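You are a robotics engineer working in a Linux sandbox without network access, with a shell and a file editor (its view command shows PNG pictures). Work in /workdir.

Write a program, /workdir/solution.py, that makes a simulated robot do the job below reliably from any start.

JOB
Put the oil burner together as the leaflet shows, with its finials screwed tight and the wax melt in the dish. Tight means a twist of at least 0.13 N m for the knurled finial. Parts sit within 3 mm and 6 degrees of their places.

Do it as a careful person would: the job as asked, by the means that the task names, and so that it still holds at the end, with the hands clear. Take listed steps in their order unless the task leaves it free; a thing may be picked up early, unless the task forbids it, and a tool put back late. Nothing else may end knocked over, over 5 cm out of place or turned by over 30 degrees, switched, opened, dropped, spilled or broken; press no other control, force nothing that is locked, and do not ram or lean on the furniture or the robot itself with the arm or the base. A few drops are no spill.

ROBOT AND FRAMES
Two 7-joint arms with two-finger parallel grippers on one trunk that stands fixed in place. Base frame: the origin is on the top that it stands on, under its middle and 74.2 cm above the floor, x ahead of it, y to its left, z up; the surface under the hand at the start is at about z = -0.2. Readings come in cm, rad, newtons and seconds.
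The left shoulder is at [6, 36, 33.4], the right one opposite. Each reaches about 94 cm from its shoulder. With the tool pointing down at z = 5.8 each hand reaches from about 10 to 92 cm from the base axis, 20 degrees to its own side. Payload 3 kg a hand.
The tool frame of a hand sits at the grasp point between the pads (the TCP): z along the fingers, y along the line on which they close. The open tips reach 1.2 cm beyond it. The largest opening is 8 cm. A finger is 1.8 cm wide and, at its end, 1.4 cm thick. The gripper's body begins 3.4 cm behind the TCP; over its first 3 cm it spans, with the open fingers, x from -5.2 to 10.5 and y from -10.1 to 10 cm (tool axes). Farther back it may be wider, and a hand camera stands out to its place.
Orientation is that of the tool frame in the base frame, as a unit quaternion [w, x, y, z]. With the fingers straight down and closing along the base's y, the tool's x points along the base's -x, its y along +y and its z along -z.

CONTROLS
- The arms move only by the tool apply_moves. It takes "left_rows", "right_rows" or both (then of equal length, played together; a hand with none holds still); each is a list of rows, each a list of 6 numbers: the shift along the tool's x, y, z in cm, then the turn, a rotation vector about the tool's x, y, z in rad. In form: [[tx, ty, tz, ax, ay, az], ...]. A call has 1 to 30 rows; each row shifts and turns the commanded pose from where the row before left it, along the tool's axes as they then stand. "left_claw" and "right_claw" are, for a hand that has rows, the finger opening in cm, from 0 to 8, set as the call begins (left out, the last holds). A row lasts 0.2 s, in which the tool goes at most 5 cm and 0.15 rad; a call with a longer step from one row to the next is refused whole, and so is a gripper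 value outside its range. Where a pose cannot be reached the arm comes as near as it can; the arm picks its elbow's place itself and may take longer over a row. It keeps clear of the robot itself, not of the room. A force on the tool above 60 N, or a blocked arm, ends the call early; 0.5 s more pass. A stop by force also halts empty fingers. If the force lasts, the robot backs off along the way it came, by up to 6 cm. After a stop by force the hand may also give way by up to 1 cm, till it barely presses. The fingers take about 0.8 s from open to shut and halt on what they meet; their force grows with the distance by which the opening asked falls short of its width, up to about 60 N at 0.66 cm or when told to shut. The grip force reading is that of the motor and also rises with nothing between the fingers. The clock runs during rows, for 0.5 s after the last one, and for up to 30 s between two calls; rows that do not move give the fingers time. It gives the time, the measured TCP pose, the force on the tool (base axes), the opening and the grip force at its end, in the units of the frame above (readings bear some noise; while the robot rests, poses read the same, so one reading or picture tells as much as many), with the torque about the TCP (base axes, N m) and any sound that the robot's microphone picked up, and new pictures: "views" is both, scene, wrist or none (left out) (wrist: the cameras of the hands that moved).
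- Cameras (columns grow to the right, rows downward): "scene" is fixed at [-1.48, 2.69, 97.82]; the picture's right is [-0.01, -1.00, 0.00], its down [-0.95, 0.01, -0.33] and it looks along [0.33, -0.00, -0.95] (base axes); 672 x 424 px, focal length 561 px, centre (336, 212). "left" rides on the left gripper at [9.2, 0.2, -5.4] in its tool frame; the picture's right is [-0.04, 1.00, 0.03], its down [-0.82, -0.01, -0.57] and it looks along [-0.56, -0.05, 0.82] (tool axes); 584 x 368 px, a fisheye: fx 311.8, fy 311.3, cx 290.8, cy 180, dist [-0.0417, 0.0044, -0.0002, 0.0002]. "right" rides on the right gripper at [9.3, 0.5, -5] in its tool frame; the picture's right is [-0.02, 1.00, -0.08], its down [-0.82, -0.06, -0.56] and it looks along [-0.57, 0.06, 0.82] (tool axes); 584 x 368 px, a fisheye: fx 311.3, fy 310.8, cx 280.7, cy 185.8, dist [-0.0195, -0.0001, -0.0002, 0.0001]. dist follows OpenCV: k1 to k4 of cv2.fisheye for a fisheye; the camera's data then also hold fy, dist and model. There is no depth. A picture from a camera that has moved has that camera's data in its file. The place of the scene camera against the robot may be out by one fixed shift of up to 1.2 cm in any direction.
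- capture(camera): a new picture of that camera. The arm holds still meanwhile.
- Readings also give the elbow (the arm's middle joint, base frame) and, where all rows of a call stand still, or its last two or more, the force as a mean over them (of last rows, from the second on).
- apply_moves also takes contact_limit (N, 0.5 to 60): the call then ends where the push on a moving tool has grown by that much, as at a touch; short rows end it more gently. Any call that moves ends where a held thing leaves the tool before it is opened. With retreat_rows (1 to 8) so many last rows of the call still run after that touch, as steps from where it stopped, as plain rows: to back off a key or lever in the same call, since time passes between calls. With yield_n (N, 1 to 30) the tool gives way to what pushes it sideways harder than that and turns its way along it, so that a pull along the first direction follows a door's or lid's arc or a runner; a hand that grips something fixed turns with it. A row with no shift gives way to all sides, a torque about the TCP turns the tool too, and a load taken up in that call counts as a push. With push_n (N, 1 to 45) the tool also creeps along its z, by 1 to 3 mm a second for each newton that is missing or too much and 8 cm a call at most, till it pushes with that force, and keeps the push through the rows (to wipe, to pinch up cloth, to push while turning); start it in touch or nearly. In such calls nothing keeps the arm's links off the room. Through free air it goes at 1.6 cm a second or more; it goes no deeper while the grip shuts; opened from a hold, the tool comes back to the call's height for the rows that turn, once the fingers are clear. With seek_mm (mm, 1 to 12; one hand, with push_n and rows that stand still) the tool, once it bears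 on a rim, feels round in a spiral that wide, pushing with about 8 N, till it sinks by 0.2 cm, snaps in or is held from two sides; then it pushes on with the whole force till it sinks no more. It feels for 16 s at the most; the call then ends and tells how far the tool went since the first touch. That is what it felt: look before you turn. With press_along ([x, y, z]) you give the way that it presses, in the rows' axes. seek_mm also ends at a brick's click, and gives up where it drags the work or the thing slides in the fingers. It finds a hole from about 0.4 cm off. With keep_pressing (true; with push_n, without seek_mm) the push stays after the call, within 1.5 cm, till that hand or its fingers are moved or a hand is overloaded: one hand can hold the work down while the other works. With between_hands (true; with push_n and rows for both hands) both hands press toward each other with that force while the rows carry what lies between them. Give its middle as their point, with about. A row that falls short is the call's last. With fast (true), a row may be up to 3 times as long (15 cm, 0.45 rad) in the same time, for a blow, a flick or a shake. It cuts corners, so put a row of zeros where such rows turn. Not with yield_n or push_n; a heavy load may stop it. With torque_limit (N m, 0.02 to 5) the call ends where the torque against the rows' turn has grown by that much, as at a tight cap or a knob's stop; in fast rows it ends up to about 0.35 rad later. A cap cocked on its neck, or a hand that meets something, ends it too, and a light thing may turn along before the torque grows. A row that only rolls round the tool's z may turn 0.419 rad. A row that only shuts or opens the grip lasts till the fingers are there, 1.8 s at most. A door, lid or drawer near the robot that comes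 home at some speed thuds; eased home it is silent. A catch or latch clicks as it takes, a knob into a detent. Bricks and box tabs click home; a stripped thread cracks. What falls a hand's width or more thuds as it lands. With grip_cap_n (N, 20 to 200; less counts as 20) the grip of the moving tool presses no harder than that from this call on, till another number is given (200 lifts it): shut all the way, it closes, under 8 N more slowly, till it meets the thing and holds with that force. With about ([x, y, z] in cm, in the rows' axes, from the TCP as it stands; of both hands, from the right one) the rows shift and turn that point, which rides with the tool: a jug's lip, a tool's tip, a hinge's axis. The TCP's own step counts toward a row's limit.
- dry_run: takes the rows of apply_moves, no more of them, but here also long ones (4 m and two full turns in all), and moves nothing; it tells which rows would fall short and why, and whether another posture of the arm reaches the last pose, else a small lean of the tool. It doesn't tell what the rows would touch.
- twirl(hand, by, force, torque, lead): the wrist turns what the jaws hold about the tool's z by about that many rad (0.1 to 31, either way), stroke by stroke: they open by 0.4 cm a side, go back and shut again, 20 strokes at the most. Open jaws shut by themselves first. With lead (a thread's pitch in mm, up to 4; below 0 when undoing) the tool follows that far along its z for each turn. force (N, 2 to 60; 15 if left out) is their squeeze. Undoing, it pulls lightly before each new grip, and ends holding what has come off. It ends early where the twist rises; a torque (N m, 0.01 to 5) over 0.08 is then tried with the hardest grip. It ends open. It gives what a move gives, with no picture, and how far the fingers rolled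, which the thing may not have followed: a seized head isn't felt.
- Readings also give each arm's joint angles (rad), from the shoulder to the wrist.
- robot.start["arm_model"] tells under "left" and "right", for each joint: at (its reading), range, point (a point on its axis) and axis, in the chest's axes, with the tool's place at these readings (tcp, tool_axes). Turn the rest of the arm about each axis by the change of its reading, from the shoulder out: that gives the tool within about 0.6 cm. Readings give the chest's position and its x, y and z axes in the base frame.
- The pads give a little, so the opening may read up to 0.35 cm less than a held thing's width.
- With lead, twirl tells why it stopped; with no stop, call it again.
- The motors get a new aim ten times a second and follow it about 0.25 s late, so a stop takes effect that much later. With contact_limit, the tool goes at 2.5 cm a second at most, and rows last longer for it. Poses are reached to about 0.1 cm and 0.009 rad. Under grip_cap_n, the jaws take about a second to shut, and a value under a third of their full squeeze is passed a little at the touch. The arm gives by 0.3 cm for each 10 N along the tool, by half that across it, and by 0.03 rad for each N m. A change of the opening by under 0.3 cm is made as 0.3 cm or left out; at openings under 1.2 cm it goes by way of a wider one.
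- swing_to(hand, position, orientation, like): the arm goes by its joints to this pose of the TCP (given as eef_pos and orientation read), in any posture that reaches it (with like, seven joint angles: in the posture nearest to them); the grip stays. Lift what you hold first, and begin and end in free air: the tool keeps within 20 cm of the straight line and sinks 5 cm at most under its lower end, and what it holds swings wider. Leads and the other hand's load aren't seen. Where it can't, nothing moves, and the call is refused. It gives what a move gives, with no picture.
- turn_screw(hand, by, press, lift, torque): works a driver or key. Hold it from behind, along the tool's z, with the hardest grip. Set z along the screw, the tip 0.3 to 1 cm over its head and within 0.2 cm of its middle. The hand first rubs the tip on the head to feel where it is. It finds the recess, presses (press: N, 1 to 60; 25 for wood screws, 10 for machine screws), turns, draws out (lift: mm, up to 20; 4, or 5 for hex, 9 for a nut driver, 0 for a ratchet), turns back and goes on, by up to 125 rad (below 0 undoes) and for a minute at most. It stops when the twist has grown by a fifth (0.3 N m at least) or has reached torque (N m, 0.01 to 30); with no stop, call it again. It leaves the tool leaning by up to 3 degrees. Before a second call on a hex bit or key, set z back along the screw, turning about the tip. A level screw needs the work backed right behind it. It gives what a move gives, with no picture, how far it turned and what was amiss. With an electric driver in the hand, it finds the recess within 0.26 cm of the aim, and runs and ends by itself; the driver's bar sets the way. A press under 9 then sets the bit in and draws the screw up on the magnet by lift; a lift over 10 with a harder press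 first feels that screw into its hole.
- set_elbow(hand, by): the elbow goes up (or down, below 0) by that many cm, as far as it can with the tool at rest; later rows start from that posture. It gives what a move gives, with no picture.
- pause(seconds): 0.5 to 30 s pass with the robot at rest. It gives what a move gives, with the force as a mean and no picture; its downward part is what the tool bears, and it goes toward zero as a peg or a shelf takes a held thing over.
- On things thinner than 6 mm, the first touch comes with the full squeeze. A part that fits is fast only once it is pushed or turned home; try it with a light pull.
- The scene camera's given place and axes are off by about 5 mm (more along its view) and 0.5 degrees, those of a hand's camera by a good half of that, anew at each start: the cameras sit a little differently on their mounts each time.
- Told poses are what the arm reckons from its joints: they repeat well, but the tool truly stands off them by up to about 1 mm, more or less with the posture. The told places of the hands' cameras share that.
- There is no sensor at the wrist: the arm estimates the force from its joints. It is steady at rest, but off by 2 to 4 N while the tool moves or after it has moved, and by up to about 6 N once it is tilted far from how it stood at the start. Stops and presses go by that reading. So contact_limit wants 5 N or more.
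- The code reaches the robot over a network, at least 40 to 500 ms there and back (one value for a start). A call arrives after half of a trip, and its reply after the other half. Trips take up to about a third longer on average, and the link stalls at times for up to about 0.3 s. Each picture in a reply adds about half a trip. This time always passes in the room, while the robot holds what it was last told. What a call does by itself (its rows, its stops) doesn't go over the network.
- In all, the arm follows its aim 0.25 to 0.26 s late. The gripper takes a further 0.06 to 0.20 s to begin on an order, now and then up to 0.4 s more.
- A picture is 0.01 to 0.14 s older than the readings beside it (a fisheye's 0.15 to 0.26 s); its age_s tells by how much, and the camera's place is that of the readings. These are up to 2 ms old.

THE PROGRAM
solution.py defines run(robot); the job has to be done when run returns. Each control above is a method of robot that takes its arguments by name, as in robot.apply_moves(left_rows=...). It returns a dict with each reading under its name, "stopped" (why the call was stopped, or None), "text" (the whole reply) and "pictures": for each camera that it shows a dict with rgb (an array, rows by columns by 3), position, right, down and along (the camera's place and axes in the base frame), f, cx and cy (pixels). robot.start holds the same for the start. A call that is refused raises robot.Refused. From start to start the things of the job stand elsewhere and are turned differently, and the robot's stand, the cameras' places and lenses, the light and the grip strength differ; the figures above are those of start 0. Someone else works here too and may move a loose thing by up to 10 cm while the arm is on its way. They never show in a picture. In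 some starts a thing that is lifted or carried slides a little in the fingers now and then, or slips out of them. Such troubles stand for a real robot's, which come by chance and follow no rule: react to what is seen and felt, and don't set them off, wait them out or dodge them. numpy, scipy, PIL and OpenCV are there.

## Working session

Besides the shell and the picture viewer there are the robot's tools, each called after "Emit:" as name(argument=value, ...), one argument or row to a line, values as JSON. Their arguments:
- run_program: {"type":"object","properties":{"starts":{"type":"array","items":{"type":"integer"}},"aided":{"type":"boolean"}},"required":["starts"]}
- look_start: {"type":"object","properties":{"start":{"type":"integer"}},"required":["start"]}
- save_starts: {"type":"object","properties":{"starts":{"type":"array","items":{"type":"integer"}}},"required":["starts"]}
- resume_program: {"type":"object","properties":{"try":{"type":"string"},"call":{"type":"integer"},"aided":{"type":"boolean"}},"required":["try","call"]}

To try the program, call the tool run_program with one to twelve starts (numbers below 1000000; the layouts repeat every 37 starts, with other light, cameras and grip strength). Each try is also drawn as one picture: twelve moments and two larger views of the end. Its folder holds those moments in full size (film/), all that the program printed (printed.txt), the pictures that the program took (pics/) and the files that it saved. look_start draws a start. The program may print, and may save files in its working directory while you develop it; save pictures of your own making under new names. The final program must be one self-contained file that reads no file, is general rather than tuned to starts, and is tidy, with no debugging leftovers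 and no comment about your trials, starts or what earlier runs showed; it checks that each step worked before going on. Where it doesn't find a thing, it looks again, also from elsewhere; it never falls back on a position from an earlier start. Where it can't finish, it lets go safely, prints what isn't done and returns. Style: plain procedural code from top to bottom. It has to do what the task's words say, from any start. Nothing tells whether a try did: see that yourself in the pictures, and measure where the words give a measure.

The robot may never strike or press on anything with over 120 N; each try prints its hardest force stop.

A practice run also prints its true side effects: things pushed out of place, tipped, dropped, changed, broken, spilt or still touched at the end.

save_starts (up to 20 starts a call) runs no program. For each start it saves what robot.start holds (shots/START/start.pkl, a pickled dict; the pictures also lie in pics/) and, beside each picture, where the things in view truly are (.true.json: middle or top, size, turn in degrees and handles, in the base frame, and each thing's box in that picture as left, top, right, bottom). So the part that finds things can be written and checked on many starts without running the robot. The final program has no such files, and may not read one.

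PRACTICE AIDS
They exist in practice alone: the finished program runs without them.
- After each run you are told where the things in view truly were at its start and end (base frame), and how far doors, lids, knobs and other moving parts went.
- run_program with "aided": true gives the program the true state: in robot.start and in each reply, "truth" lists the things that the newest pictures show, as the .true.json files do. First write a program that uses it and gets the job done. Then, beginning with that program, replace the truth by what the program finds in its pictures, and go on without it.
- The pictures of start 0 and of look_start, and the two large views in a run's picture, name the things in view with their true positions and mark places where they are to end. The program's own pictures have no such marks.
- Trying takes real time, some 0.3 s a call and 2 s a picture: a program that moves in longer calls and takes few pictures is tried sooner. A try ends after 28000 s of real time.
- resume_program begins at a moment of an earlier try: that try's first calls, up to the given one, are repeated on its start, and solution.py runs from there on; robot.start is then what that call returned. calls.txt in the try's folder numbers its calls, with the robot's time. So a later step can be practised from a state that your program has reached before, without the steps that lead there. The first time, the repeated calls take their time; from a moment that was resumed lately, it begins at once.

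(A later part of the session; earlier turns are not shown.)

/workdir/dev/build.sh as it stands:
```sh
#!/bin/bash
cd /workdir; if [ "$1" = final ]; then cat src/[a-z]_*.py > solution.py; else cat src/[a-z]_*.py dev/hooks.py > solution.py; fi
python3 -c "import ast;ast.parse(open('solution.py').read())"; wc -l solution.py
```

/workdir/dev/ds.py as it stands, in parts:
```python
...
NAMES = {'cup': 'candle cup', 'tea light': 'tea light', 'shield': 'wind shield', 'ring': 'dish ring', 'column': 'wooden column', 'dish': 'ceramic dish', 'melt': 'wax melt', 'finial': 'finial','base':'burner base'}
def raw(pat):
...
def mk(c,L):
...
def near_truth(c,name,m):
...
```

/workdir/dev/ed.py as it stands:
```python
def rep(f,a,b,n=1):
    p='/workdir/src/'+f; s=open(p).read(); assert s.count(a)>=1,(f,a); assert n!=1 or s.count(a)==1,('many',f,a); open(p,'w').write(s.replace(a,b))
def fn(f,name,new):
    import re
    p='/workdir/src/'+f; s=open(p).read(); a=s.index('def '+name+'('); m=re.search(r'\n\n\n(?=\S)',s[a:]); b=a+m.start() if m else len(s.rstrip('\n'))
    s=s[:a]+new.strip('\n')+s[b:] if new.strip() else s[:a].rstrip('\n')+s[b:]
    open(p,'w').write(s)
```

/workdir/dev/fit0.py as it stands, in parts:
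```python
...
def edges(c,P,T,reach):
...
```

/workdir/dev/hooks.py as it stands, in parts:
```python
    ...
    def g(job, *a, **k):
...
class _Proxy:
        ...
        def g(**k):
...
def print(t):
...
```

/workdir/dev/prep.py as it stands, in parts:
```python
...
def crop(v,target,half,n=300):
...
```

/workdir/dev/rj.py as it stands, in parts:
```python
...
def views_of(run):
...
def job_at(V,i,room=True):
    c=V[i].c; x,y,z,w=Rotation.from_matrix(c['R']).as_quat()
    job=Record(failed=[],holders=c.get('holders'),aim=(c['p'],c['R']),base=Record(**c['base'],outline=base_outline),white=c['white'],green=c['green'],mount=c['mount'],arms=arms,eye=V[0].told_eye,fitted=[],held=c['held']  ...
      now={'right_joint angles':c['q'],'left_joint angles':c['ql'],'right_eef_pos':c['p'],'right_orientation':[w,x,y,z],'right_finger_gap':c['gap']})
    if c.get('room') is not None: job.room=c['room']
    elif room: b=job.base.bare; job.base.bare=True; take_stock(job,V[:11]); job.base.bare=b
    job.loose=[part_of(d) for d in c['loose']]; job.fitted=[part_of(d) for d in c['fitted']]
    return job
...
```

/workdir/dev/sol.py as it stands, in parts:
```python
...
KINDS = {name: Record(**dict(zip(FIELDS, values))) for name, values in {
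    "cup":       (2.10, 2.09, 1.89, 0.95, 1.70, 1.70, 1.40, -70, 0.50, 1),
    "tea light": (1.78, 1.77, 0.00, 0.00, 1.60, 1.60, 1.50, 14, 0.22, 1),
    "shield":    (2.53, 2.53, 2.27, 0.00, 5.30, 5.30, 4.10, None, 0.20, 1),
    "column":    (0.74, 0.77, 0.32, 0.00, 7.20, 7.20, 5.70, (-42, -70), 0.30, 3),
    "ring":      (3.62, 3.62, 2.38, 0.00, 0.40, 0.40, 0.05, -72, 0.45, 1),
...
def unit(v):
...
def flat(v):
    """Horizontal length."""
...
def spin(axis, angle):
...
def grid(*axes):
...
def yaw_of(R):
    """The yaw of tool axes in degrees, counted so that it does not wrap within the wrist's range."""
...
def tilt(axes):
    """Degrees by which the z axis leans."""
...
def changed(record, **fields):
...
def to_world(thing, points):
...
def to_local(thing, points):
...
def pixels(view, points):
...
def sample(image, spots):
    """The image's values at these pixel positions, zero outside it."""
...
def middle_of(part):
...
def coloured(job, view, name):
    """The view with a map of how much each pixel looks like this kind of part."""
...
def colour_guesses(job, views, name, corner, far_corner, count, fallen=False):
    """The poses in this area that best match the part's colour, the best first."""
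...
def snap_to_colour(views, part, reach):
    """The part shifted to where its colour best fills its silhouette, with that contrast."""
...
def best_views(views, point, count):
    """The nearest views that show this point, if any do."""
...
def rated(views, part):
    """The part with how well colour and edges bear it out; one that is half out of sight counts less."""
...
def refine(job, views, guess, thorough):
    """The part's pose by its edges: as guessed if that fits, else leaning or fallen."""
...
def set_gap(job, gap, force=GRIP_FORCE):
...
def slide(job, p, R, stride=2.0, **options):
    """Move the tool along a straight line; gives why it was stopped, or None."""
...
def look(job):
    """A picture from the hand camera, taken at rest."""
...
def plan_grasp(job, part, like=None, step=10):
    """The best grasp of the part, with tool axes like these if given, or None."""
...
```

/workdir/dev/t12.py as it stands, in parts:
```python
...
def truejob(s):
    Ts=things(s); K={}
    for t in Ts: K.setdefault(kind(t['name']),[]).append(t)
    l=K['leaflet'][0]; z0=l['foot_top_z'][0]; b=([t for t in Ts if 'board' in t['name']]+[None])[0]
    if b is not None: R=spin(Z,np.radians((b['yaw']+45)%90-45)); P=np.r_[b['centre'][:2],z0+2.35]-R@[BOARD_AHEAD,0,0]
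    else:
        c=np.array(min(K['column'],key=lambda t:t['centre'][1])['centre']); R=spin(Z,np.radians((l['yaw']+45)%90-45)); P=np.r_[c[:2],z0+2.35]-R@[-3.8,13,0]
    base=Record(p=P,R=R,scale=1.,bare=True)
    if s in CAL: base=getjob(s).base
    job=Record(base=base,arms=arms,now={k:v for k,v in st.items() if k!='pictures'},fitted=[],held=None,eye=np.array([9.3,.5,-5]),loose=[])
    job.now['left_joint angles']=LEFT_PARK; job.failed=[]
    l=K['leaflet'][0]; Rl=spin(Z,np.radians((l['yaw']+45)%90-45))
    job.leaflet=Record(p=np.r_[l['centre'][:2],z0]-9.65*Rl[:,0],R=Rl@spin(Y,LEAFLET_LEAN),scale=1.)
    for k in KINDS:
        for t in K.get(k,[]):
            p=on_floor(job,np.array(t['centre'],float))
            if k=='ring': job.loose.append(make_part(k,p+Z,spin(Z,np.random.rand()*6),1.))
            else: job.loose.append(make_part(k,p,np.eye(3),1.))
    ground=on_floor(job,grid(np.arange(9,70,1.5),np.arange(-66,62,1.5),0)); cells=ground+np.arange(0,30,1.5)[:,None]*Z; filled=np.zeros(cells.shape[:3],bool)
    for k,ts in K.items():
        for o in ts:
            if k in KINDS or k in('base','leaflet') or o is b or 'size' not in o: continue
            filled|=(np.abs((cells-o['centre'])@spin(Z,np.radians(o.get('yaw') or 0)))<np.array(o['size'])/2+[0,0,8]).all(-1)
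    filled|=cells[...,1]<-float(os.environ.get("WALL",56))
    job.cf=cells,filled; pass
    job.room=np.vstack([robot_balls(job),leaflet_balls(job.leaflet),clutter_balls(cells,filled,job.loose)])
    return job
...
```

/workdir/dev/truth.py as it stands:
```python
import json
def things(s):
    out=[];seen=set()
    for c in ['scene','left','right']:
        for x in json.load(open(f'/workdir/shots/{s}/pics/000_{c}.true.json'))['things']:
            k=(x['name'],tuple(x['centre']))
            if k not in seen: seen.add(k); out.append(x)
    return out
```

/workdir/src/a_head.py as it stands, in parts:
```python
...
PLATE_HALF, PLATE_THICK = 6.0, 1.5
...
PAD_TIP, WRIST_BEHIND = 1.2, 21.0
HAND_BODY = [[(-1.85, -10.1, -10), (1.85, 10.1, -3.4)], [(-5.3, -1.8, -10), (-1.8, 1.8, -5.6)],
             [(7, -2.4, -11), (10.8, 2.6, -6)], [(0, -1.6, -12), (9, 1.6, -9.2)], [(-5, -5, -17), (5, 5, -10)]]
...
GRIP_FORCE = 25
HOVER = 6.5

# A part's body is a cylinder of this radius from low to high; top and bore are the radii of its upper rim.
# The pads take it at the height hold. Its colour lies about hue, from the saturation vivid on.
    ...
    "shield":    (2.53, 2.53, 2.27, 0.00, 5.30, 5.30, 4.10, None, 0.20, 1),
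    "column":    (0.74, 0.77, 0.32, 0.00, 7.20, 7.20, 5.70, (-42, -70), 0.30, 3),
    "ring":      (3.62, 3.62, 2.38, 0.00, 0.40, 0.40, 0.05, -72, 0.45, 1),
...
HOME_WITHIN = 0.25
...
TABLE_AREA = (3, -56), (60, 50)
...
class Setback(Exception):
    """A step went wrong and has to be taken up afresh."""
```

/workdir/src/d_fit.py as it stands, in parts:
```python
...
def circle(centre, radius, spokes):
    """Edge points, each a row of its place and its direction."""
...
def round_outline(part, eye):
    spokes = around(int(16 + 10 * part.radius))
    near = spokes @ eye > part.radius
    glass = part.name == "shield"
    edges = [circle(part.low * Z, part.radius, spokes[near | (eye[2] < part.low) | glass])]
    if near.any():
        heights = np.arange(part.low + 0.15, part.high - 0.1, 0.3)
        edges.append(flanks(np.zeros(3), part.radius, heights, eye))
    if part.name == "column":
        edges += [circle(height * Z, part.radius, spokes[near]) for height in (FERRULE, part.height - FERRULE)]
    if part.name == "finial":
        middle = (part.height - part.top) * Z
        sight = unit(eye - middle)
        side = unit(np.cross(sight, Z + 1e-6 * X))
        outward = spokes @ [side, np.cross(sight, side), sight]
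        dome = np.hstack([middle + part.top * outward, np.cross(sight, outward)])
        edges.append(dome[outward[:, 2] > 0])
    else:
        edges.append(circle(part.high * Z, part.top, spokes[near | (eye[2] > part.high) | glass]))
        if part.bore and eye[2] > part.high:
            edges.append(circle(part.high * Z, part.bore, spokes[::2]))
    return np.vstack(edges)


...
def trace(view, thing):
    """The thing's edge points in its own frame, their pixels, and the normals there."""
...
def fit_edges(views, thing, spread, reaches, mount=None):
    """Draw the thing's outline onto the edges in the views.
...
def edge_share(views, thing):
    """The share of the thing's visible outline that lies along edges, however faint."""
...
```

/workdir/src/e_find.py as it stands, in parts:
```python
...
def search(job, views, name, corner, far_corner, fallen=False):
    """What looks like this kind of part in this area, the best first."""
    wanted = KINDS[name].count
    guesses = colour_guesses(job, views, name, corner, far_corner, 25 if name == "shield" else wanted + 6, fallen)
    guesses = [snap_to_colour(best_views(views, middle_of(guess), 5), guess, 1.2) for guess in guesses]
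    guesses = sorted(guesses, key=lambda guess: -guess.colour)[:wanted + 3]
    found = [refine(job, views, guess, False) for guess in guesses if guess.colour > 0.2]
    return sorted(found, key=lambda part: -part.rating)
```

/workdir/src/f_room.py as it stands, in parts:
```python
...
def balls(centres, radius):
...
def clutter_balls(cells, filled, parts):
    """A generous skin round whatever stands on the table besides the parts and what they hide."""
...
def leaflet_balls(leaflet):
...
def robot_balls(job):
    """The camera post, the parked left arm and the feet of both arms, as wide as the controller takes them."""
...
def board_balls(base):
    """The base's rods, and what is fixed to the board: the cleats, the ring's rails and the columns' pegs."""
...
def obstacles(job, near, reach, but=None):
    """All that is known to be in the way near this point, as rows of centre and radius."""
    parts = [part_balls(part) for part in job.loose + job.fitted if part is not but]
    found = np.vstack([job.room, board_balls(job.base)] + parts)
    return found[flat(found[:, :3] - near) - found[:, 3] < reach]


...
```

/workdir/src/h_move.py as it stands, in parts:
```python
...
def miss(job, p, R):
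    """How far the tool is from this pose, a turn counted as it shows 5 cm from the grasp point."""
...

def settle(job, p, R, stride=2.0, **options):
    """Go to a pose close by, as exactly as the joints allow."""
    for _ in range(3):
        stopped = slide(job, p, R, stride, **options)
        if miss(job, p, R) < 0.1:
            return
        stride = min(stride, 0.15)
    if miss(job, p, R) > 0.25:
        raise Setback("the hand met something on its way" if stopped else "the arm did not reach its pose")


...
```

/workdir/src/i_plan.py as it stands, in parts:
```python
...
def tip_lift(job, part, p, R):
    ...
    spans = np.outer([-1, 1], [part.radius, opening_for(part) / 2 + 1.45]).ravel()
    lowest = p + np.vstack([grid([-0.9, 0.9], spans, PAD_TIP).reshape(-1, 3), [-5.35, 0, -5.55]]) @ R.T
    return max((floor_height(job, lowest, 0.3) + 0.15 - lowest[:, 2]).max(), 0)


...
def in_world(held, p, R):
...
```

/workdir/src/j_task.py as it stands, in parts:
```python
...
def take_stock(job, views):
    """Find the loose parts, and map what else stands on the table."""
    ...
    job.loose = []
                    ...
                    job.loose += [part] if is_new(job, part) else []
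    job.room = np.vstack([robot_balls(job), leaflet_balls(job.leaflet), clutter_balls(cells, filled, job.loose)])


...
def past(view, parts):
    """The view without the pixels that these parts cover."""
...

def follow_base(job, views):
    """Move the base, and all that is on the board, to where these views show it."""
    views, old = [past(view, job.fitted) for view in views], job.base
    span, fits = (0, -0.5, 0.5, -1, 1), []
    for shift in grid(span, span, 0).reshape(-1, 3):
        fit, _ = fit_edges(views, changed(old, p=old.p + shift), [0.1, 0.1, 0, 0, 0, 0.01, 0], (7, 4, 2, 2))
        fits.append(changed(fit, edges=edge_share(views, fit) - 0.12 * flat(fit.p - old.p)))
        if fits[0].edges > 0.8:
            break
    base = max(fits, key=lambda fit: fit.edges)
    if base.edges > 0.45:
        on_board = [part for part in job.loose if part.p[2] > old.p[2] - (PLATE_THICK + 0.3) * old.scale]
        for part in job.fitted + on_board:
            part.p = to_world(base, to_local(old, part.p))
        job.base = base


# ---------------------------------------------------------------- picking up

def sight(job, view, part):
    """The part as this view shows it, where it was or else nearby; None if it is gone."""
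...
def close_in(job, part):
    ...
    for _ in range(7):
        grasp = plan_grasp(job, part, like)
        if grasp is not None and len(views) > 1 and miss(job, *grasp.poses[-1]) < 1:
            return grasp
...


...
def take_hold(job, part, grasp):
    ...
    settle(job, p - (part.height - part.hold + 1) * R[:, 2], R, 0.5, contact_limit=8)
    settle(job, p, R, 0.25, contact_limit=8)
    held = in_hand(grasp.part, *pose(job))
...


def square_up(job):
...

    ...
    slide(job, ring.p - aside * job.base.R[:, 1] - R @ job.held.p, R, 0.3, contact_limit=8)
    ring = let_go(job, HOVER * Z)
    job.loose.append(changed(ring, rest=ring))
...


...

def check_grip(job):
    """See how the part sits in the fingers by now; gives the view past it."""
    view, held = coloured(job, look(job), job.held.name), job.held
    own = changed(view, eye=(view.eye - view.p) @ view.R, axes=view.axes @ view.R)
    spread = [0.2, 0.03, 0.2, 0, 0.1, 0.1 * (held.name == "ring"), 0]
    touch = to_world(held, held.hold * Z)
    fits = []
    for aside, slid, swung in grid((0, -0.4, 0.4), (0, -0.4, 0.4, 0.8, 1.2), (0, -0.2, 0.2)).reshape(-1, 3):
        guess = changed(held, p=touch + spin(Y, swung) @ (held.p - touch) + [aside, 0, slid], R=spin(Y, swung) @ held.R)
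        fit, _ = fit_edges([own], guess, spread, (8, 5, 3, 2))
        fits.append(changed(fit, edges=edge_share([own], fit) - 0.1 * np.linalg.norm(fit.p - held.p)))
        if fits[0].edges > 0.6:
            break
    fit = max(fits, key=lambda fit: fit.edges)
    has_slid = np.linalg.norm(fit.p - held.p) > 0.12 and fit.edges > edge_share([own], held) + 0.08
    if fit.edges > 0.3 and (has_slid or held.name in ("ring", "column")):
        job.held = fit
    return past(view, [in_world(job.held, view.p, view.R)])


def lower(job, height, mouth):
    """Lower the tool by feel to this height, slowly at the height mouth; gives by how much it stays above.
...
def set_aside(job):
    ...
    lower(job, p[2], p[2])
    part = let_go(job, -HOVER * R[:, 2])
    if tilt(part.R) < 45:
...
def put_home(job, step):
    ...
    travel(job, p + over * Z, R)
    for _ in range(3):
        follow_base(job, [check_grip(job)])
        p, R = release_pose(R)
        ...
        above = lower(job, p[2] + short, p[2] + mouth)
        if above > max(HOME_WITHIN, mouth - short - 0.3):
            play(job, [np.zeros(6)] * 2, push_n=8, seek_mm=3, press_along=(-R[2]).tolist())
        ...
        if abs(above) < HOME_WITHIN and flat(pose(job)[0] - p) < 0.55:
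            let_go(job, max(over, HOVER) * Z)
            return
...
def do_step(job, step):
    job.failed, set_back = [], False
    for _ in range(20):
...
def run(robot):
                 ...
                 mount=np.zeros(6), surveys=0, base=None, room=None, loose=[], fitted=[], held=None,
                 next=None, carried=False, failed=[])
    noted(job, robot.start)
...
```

```bash
cd /workdir/dev; cat > x.py <<'E'
from ed import *
rep('d_fit.py','''        edges.append(dome[outward[:, 2] > 0])
''','''        edges += [dome[outward[:, 2] > 0], circle(part.high * Z, part.radius - 0.05, spokes[near])]
''')
fn('j_task.py','check_grip','''
def check_grip(job):
    """See how the part sits in the fingers by now; gives the view past it."""
    view, held = coloured(job, look(job), job.held.name), job.held
    own = changed(view, eye=(view.eye - view.p) @ view.R, axes=view.axes @ view.R)
    spread = [0.2, 0.03, 0.2, 0, 0.1, 0.1 * (held.name == "ring"), 0]
    touch, middle = to_world(held, held.hold * Z), middle_of(held)
    fits = []
    for aside, slid, swung in grid((0, -0.5, 0.5), (0, -0.4, 0.4, 0.8, 1.2), (0, -0.2, 0.2)).reshape(-1, 3):
        R = spin(Y, swung)
        guess = changed(held, p=touch + R @ (held.p - touch) + [aside, 0, slid], R=R @ held.R)
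        fits.append(rated([own], fit_edges([own], guess, spread, (8, 5, 3, 2))[0]))
        if fits[0].edges > 0.7 and fits[0].colour > 0.4:
            break
    fit = max(fits, key=lambda fit: fit.edges + fit.colour / 4 - np.linalg.norm(middle_of(fit) - middle) / 5)
    # One picture tells little of a shift along its line of sight.
    has_slid = np.linalg.norm(np.cross(middle_of(fit) - middle, unit(middle - own.eye))) > 0.15
    if fit.edges > 0.3 and (has_slid or held.name in ("ring", "column")):
        job.held = fit
    return past(view, [in_world(job.held, view.p, view.R)])
''')
fn('j_task.py','follow_base','''
def follow_base(job, views):
    """Move the base, and all that is on the board, to where these views show it, if they show it well."""
    views, old = [past(view, job.fitted) for view in views], job.base
    if sum(sample(view.clear, trace(view, old)[1]).sum() for view in views) < 18:
        return
    span, fits = (0, -0.5, 0.5, -1, 1), []
    for shift in grid(span, span, 0).reshape(-1, 3):
        fit, _ = fit_edges(views, changed(old, p=old.p + shift), [0.1, 0.1, 0, 0, 0, 0.01, 0], (7, 4, 2, 2))
        fits.append(changed(fit, edges=edge_share(views, fit) - 0.12 * flat(fit.p - old.p)))
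        if fits[0].edges > 0.8:
            break
    base = max(fits, key=lambda fit: fit.edges)
    if base.edges > (0.55 if flat(base.p - old.p) < 0.2 else 0.72):
        on_board = [part for part in job.loose if part.p[2] > old.p[2] - (PLATE_THICK + 0.3) * old.scale]
        for part in job.fitted + on_board:
            part.p = to_world(base, to_local(old, part.p))
        job.base = base
''')
fn('j_task.py','let_go','''
def let_go(job, rise):
    """Open the fingers and lift the hand by so much; gives the part where it was left."""
    p, R = job.aim
    held, job.held = job.held, None
    set_gap(job, 2 * held.radius * held.scale + 0.6)
    slide(job, p + 2 * Z, R, 0.7)
    slide(job, p + rise * Z, R)
    return in_world(held, p, R)
''')
rep('j_task.py','ring = let_go(job, HOVER * Z)','ring = let_go(job, HOVER)')
rep('j_task.py','part = let_go(job, -HOVER * R[:, 2])','part = let_go(job, 4)')
rep('j_task.py','let_go(job, max(over, HOVER) * Z)','let_go(job, max(over, HOVER))')
rep('j_task.py','        let_go(job, HOVER * Z)','        let_go(job, HOVER)')
rep('j_task.py','''    for _ in range(3):
        follow_base(job, [check_grip(job)])''','''    for again in range(4):
        follow_base(job, [check_grip(job)])''')
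rep('j_task.py','if above > max(HOME_WITHIN, mouth - short - 0.3):','if again and above > max(HOME_WITHIN, mouth - short - 0.3):')
rep('a_head.py','(-1.8, 1.8, -5.6)]','(-1.8, 1.8, -4.6)]')
rep('i_plan.py','[-5.35, 0, -5.55]','[-5.3, 0, -4.55]')
E
python3 x.py
cat > moved.py <<'E'
# things that moved without being held
from ds import *
cur=None
for run,i,c,L in raw(sys.argv[1]):
    if run!=cur: cur=run; seen={}
    for t in c['truth'] or []:
        n=t['name']; m=np.array(t['centre']); S=seen.setdefault(n,[])
        if c['held'] and NAMES[c['held']['name']] in n and np.linalg.norm(m-c['p'])<6: continue
        d=[np.linalg.norm(m-s[1]) for s in S]
        if d and min(d)<2.5:
            k=int(np.argmin(d))
            if d[k]>.3 and not(m[2]>9 and flat(m-S[k][1])<.3): print(run,S[k][0],'->',i,c['tag'],round(c['clock']),n,S[k][1],m-S[k][1],t['tilt'])
            S[k]=(i,m)
        else: S.append((i,m))
E
python3 moved.py '024_*' > /tmp/moved.txt; wc -l /tmp/moved.txt; awk '{k=$1" "$4; if(!(k in s)){s[k]=1; print}}' /tmp/moved.txt | sed 's/\([ \[-]\)0\./\1./g; s/  */ /g' | cut -c1-110 | head -30
```

```text
22 /tmp/moved.txt
024s1 45 -> 46 close_in 414 brass dish ring [34.9 10.4 1. ] [. .6 . ] 0
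024s19 22 -> 23 see_seat 195 pink tea light [ 42.7 -33.4 .9] [ 1.1 -.4 . ] 0
024s19 65 -> 78 close_in 906 knurled finial [ 43.7 -15.2 1.1] [-.2 1.8 . ] 0
024s23 12 -> 13 survey 95 candle cup [20. -4. 1.4] [ .6 -.7 . ] 0
024s23 58 -> 59 close_in 456 brass dish ring [34.7 25.3 1.7] [ . -.3 . ] 0
024s23 76 -> 77 check_grip 894 candle cup [26.1 5.8 3. ] [-.2 -.3 . ] 0
024s23 64 -> 79 close_in 938 knurled finial [ 36.8 -20.9 1.6] [.8 .9 . ] 0
024s25 20 -> 21 close_in 220 candle cup [27.3 9.9 2.4] [-.2 . .5] 4
024s25 24 -> 25 see_seat 281 candle cup [27.1 9.9 2.9] [ . .1 -.5] 0
024s25 47 -> 48 close_in 533 brass dish ring [35.8 28.5 1.2] [. .3 . ] 0
024s3 58 -> 65 close_in 836 knurled finial [ 42.2 -16.9 1.5] [-.4 . . ] 0
024s55 58 -> 60 close_in 676 knurled finial [ 38.2 -10.8 1.6] [.8 1. .1] 0
024s55 61 -> 66 close_in 790 knurled finial [39. -9.8 1.7] [-.7 -.3 . ] 0
024s9 12 -> 13 survey 96 candle cup [ 14.9 -19.3 .6] [1.1 1.9 . ] 0
```

```bash
cd /workdir/dev; cat > x.py <<'E'
from ed import *
rep('h_move.py','def settle(job, p, R, stride=2.0, **options):','def settle(job, p, R, stride=2.0, within=0.25, **options):')
rep('h_move.py','    if miss(job, p, R) > 0.25:\n        raise Setback("the hand met','    if miss(job, p, R) > within:\n        raise Setback("the hand met')
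rep('j_task.py','settle(job, p, R, 0.25, contact_limit=8)','settle(job, p, R, 0.25, within=0.45, contact_limit=8)')
E
python3 x.py; cat > x.py <<'E'
from ds import *
V=views_of('024_start3'); job=job_at(V,79); m=job.loose[0]; print(m.name,m.p,tilt(m.R),len(V))
im=np.full((600,600,3),255,np.uint8); f=lambda p:(int(300-(p[1]-m.p[1])*12),int(300-(p[0]-m.p[0])*12))
for b in sorted(job.room,key=lambda b:-b[2]):
    if b[2]<14: cv2.circle(im,f(b),int(b[3]*12),(int(b[2]*18),60,255-int(b[2]*18)),1)
cv2.circle(im,f(m.p),18,(0,160,0),2)
cv2.imwrite('/tmp/a.png',np.hstack([cv2.resize(im,(368,368),interpolation=cv2.INTER_AREA),V[79].rgb[...,::-1]]))
for i in (11,): 
    j=job_at(V,i); mm=[p for p in j.loose if p.name=='melt'][0]; g=plan_grasp(j,mm); print(i,mm.p,g and g.room)
print([(t['name'],t['centre'],t['size']) for t in V[79].c['truth'] if flat(np.array(t['centre'])-m.p)<16])
E
python3 x.py | head
```

```text
melt [ 54.13 -17.75  -0.35] 0.0 214
11 [ 54.2  -17.75  -0.35] None
[('lavender wax melt', [54.1, -17.8, 0.5], [3.0, 3.0, 1.7]), ('light bulb', [58.4, -30.3, 4.9], [6.0, 6.0, 10.4])]
```

View /tmp/a.png

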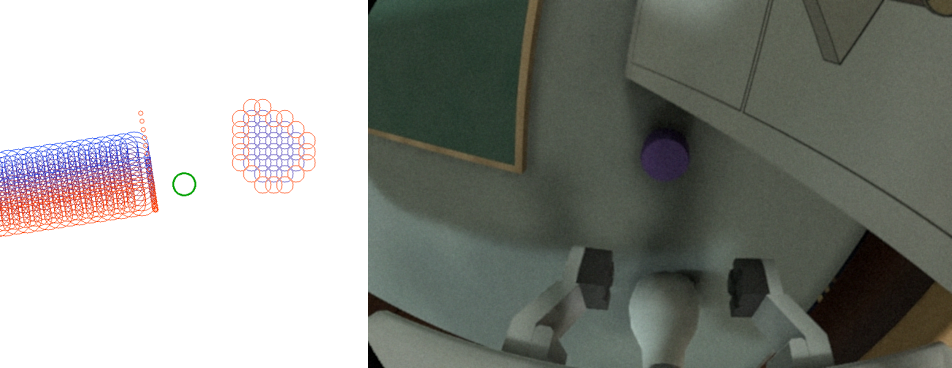

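```bash
cd /workdir/dev; cat > x.py <<'E'
from ed import *
fn('f_room.py','clutter_balls','''
def clutter_surface(cells, filled, parts):
    """The outermost cells of whatever stands on the table besides the parts and what they hide."""
    by_parts = np.min([flat(cells - middle_of(part)) - part.radius for part in parts], axis=0, initial=np.inf)
    labels, count = ndimage.label(filled & (by_parts > 2))
    stands_alone = np.bincount(labels[(by_parts > 7) | (cells[..., 2] > 7)], minlength=count + 1) > 0
    filled = stands_alone[labels] & (labels > 0)
    filled = (filled | (filled[..., :1] & (cells[..., 2] < 10))) & (cells[..., 2] < 27.5)
    return cells[filled & ~ndimage.binary_erosion(filled, border_value=1)]
''')
rep('f_room.py','found = np.vstack([job.room, board_balls(job.base)] + parts)','found = np.vstack([job.room, balls(job.clutter, job.berth), board_balls(job.base)] + parts)')
rep('j_task.py','''    job.room = np.vstack([robot_balls(job), leaflet_balls(job.leaflet), clutter_balls(cells, filled, job.loose)])
''','''    job.room = np.vstack([robot_balls(job), leaflet_balls(job.leaflet)])
    job.clutter = clutter_surface(cells, filled, job.loose)
''')
rep('a_head.py','HOVER = 6.5\n','HOVER = 6.5\nBERTHS = (2.5, 1.7, 0.9)  # how far to keep from other things; the smaller ones only where a part is hemmed in\n')
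rep('j_task.py','job.failed, set_back = [], False','job.failed, job.berth, set_back = [], BERTHS[0], False')
rep('j_task.py','next=None, carried=False, failed=[])','next=None, carried=False, failed=[], berth=BERTHS[0])')
rep('j_task.py','''        grasp = plan_grasp(job, part, like)
        if grasp is not None and len(views)''','''        for job.berth in BERTHS:
            grasp = plan_grasp(job, part, like)
            if grasp is not None:
                break
        if grasp is not None and len(views)''')
E
python3 x.py; sed -i 's/room=job.room, holders=getattr(job,.holders.,None),/room=job.room, clutter=getattr(job,"clutter",None),/' hooks.py; sed -i "s/holders=c.get('holders'),/berth=2.5,clutter=np.zeros((0,3)) if c.get('clutter') is None else c['clutter'],/" rj.py; grep -n 'room' t12.py t13.py | cut -c1-170
cat > x.py <<'E'
from ds import *
V=views_of('024_start3'); job=job_at(V,11); take_stock(job,V[:11]); m=[p for p in job.loose if p.name=='melt'][0]
C=job.clutter[flat(job.clutter-[58.4,-30.3,0])<10]; print(C.min(0),C.max(0))
for job.berth in BERTHS+(0,):
    t=time.time(); g=plan_grasp(job,m); print(job.berth,g and (g.room,g.cost,g.direct,yaw_of(g.poses[0][1]),tilt(-g.poses[0][1])),time.time()-t)
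E
python3 x.py | head
```

```text
t12.py:30:    job.room=np.vstack([robot_balls(job),leaflet_balls(job.leaflet),clutter_balls(cells,filled,job.loose)])
t12.py:44:            if not g.direct or g.room<.5: o+=f' | {p.name}{p.p[:2].round()} r{g.room:.1f} p{np.degrees(np.arctan2(h.R[0,2],-h.R[2,2])):.0f}'
t12.py:50:                if r.room<.3: o+=f' [rel {p.name} {r.room:.2f}]'
[ 55.5  -33.    -0.35] [ 63.   -27.     8.65]
2.5 None 1.1463003158569336
1.7 (np.float64(0.4508115359722995), np.float64(6.816692623624078), False, np.float64(-64.99739406163691), np.float64(15.000000000000018)) 0.9525554180145264
0.9 (np.float64(0.35603381057234124), np.float64(7.737799743254699), False, np.float64(-69.99739406163691), np.float64(20.00000000000001)) 0.19488072395324707
0 (np.float64(0.746694152755905), np.float64(6.2550401120428), False, np.float64(80.00260593836308), np.float64(20.000000000000032)) 0.17081904411315918
```

```bash
cd /workdir/dev; python3 - <<'E'
from ed import *
rep('f_room.py','(cells[..., 2] < 10)))','(cells[..., 2] < 11)))')
E
sed -i 's/,clutter_balls(cells,filled,job.loose)\])/]); job.clutter=clutter_surface(cells,filled,job.loose); job.berth=2.5/' t12.py
cat > x.py <<'E'
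from ds import *
V=views_of('024_start30'); job=job_at(V,49); W=V[43:49]; print([v.tag for v in V[41:52]],[p.name for p in job.loose])
T=near_truth(V[46].c,'column',np.array([20.9,17,1])); print(T['centre'],T['tilt'],T['size'])
tv=[coloured(job,v,'column') for v in W]
def hide(v):
    return changed(v,colour=v.colour*past(changed(v,clear=np.ones_like(v.clear)),job.loose+job.fitted).clear)
for lab,views in (('plain',tv),('hidden',[hide(v) for v in tv])):
    G=colour_guesses(job,views,'column',*TABLE_AREA,40,True)
    d=[flat(middle_of(g)-T['centre']) for g in G]; k=[i for i in range(len(G)) if d[i]<4]; print(lab,len(G),[(i,round(d[i],1)) for i in k])
    for i in k:
        g=snap_to_colour(best_views(views,middle_of(G[i]),5),G[i],1.2); r=refine(job,views,g,False); r2=refine(job,views,g,True)
        print('  ',round(g.colour,2),middle_of(g),round(r.rating,2),middle_of(r),round(r2.rating,2),middle_of(r2))
ims=[crop(v,np.array(T['centre']),7,250)[0] for v in best_views(tv,np.array(T['centre']),2)]
ims+=[crop(changed(v,rgb=np.dstack([v.colour*255]*3).astype(np.uint8)),np.array(T['centre']),7,250)[0] for v in best_views(tv,np.array(T['centre']),2)]
cv2.imwrite('/tmp/a.png',np.hstack(ims))
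E
python3 x.py | head -20
```

```text
['check_grip', 'see_seat', 'survey', 'survey', 'survey', 'survey', 'survey', 'survey', 'survey', 'survey', 'survey'] ['ring', 'dish', 'melt', 'finial', 'finial', 'finial']
[20.9, 17.0, 0.7] 90 [1.5, 1.5, 7.1]
plain 40 [(23, np.float64(2.5)), (28, np.float64(0.4))]
   0.35 [19.25 19.11 -0.09] 0.15 [18.79 19.33 -0.09] 0.15 [18.79 19.33 -0.09]
   0.53 [21.   17.13  0.75] 0.54 [21.03 16.96  0.75] 0.54 [21.03 16.96  0.75]
hidden 40 [(10, np.float64(2.5)), (16, np.float64(0.4)), (31, np.float64(1.7))]
   0.35 [19.25 19.11 -0.09] 0.15 [18.79 19.33 -0.09] 0.15 [18.79 19.33 -0.09]
   0.53 [21.   17.13  0.75] 0.54 [21.03 16.96  0.75] 0.54 [21.03 16.96  0.75]
   0.22 [20.84 15.13  0.75] 0.15 [20.69 15.26  0.75] 0.15 [20.69 15.26  0.75]
```

View /tmp/a.png

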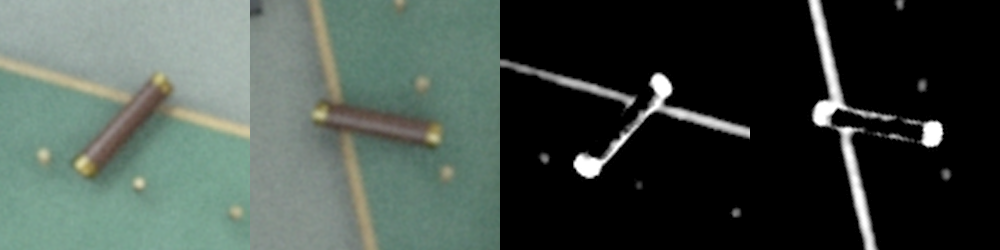

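```bash
cd /workdir/dev; cat > x.py <<'E'
from ds import *
import sol
V=views_of('024_start30'); job=job_at(V,49); c=np.array([21,17,.75])
for v in V[43:55]:
    s=pixels(v,c[None])
    if sample(v.clear,s)[0]>.5: t=sample(v.tint,s)[0]-job.white; print('(%d %.2f)'%(np.degrees(np.arctan2(t[1],t[0])),flat(t)),end=' ')
print()
for W in (V[43:49],V[49:55]):
  for viv,hue in ((.3,(-42,-70)),(.2,(-42,-70)),(.2,(-30,-65)),(.15,(-25,-42,-70)),(.2,(-30,))):
    KINDS['column'].vivid=viv; KINDS['column'].hue=hue
    views=[coloured(job,v,'column') for v in W]; t=time.time()
    G=colour_guesses(job,views,'column',*TABLE_AREA,30,True)
    S=[snap_to_colour(best_views(views,middle_of(g),5),g,1.2) for g in G]; o=np.argsort([-g.colour for g in S])
    k=[(i,list(o).index(i),round(float(S[i].colour),2),round(float(refine(job,views,S[i],False).rating),2)) for i in range(len(G)) if flat(middle_of(S[i])-c)<1]
    print(viv,hue,k,round(time.time()-t,1))
E
python3 x.py | head -20; cat t13.py | head -30
```

```text
(-8 0.31) (3 0.24) (0 0.26) (-10 0.36) (-11 0.33) (5 0.20) (-4 0.23) (3 0.24) (-1 0.30) (-16 0.37) 
0.3 (-42, -70) [(28, 4, 0.53, 0.54)] 0.6
0.2 (-42, -70) [] 0.5
0.2 (-30, -65) [(15, 0, 0.73, 0.61)] 0.6
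0.15 (-25, -42, -70) [(10, 0, 0.8, 0.63)] 0.6
0.2 (-30,) [(0, 0, 0.53, 0.52)] 0.6
0.3 (-42, -70) [(21, 6, 0.58, 0.58)] 0.6
0.2 (-42, -70) [] 0.5
0.2 (-30, -65) [(11, 2, 0.77, 0.64)] 0.6
0.15 (-25, -42, -70) [(13, 2, 0.79, 0.65)] 0.6
0.2 (-30,) [] 0.5
# stock check over the offline sets
from t10 import *
for s in map(int,sys.argv[1:]):
    job=getjob(s,True); o=f'{s} n{len(job.loose)}'
    for p in job.loose:
        ts=job.T.get(p.name,[]) if isinstance(job.T,dict) else [t for t in job.T if kind(t['name'])==p.name]
        e=min([np.linalg.norm(middle_of(p)-t['centre']) for t in ts]+[99])
        if p.name=='column' or e>(1.3 if p.name=='ring' else .4) or tilt(p.R)>5: o+=f' | {p.name[:3]} r{p.rating:.2f} e{e:.1f}'+(f' t{tilt(p.R):.0f}' if tilt(p.R)>5 else '')
    print(o,flush=True)
```

```bash
cd /workdir/dev; sed -i 's/for viv,hue in .*/for viv,hue in ((.3,(-10,-42,-70)),(.27,(-12,-42,-70))):/' x.py; python3 x.py | tail -4
python3 - <<'E'
from ed import *
rep('a_head.py','(-42, -70), 0.30, 3','(-10, -42, -70), 0.30, 3')
rep('e_find.py','''    guesses = colour_guesses(job, views, name, corner, far_corner, 25 if name == "shield" else wanted + 6, fallen)
''','''    count = 25 if fallen or name == "shield" else wanted + 8
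    guesses = colour_guesses(job, views, name, corner, far_corner, count, fallen)
''')
E
sed -n 1,25p t10.py | cut -c1-200; ls -d ../runs/01[12]_* | sed 's/.*start//' | tr '\n' ' '
```

```text
0.3 (-10, -42, -70) [(1, 0, 0.83, 0.65)] 0.6
0.27 (-12, -42, -70) [(0, 0, 0.85, 0.65)] 0.6
0.3 (-10, -42, -70) [(0, 0, 0.84, 0.66)] 0.6
0.27 (-12, -42, -70) [(0, 0, 0.86, 0.67)] 0.6
# cache jobs after take_stock
from t5 import *
import os
st=pickle.load(open('../shots/0/start.pkl','rb'))
arms={h:load_arm(st,h) for h in('left','right')}
def getjob(s,fresh=False):
    f=f'/tmp/job{s}.pkl'
    if os.path.exists(f) and not fresh: return pickle.load(open(f,'rb'))
    V,base,white,T=prep(s); job=mkjob(V,base,white); S=[v for v in V if v.tag in('survey','base')]
    job.arms=arms; job.now={k:v for k,v in st.items() if k!='pictures'}; job.now['left_joint angles']=LEFT_PARK; job.failed=[]; job.fitted=[]; job.eye=S[0].told_eye; job.held=None
    take_stock(job,S); job.T=T; job.cf=find_clutter(job,S)
    pickle.dump(job,open(f,'wb')); return job
if __name__=='__main__':
    for s in map(int,sys.argv[1:]): getjob(s,True)
1 10 16 17 2 4 0 13 18 21 24 30 33 52 56 8 
```

```bash
cd /workdir/dev; cat > s1.py <<'E'
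# redo the first stock-taking of logged runs; prints only what is off
from ds import *
for d in sorted(glob.glob('/workdir/runs/'+sys.argv[1]))[int(sys.argv[2])::2]:
    run=d.split('/')[-1]; L=pickle.load(open(d+'/log.pkl','rb')); V=[mk(c,L) for c in L[:12]]; job=job_at(V,11); t=time.time(); take_stock(job,V[:11])
    c={'truth':[t for v in V[:11] for t in v.c['truth']]}; o=''
    for p in job.loose:
        T=near_truth(c,p.name,middle_of(p)); e=np.linalg.norm(middle_of(p)-T['centre'])
        if e>(1.4 if p.name=='ring' else .45) or abs(tilt(p.R)-T['tilt'])>12: o+=f" | {p.name} r{p.rating:.2f} e{e:.1f} t{tilt(p.R):.0f}/{T['tilt']}"
    print(run,len(job.loose),f'min{min(p.rating for p in job.loose):.2f} {time.time()-t:.0f}s',o,flush=True)
E
(python3 s1.py '02[04]_*' 0 & python3 s1.py '02[04]_*' 1; wait) | sort | head -30
```

```text
020_start1 12 min0.70 11s 
020_start15 12 min0.71 11s 
020_start16 12 min0.66 11s  | finial r0.70 e0.4 t0/90
020_start17 12 min0.61 11s 
020_start18 12 min0.69 11s 
020_start2 12 min0.61 11s 
020_start20 12 min0.62 11s 
020_start30 12 min0.51 11s 
024_start1 12 min0.70 11s 
024_start19 12 min0.62 11s 
024_start23 12 min0.66 11s 
024_start25 12 min0.67 12s 
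024_start3 12 min0.69 11s 
024_start30 12 min0.49 11s 
024_start32 12 min0.68 11s 
024_start33 12 min0.66 11s 
024_start5 12 min0.66 11s 
024_start55 12 min0.65 11s 
024_start7 12 min0.65 11s 
024_start9 12 min0.70 11s 
```

```bash
cd /workdir/dev; (WALL=70 timeout 560 python3 t12.py $(seq 0 2 36) > /tmp/p0.txt & WALL=70 timeout 560 python3 t12.py $(seq 1 2 35) > /tmp/p1.txt; wait); cat /tmp/p0.txt /tmp/p1.txt | wc; grep -iE 'none|no |fail|r0\.[0-4]|rel|Error' /tmp/p0.txt /tmp/p1.txt | cut -c1-220 | head -14; grep -h '^18' /tmp/p0.txt | cut -c1-220
```

```text
     37     561    2834
/tmp/p0.txt:4 n12: | finial[ 52. -14.] r0.2 p-20 | dish[ 19. -32.] r1.3 p50->[39. -9.]
/tmp/p0.txt:6 n12: | ring[40. 27.] r0.4 p0 | melt[ 19. -26.] r1.5 p40->[35. -7.]
/tmp/p0.txt:14 n12: | shield[ 12. -24.] r1.5 p50->[24. -4.] | ring[39. 30.] r0.2 p0
/tmp/p0.txt:16 n11: | ring[37. 10.] r0.4 p0
/tmp/p0.txt:18 n12: | finial[ 18. -34.] r0.4 p-35->[ 36. -10.] | dish[ 21. -22.] r1.5 p30->[ 35. -12.]
/tmp/p0.txt:24 n12: | tea light[ 21. -25.] r1.5 p30->[ 43. -18.] | ring[34. 18.] r0.4 p0
/tmp/p0.txt:28 n12: | cup[12.  3.] r0.3 p-10 | tea light[ 18. -19.] r1.5 p20->[ 36. -14.]
/tmp/p0.txt:32 n12: | ring[35. 34.] r0.4 p0 | melt[ 15. -21.] r1.2 p30->[38. -5.]
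/tmp/p0.txt:36 n12: | shield[ 17. -44.] r1.5 p50->[ 28. -19.] | ring[40. 14.] r0.3 p0 | finial[ 24. -31.] r1.5 p30->[ 43. -14.]
/tmp/p1.txt:1 n12: | cup[  8. -16.] r1.5 p30->[39. -8.] | tea light[ 23. -30.] r0.2 p30->[39. -8.] | dish[ 18. -46.] r1.5 p40->[ 39. -24.]
/tmp/p1.txt:7 n12: | cup[10.  0.] r0.9 p-30->[ 35. -14.] | ring[37. 27.] r0.3 p0
/tmp/p1.txt:19 n12: | ring[38. 10.] r0.3 p0 | dish[ 24. -46.] r1.5 p20->[ 41. -21.]
/tmp/p1.txt:27 n12: | ring[36. 22.] r0.2 p0 | finial[ 11. -22.] r0.9 p40->[ 37. -10.]
18 n12: | finial[ 18. -34.] r0.4 p-35->[ 36. -10.] | dish[ 21. -22.] r1.5 p30->[ 35. -12.]
```

```bash
cd /workdir; dev/build.sh
```

```text
1669 solution.py
```

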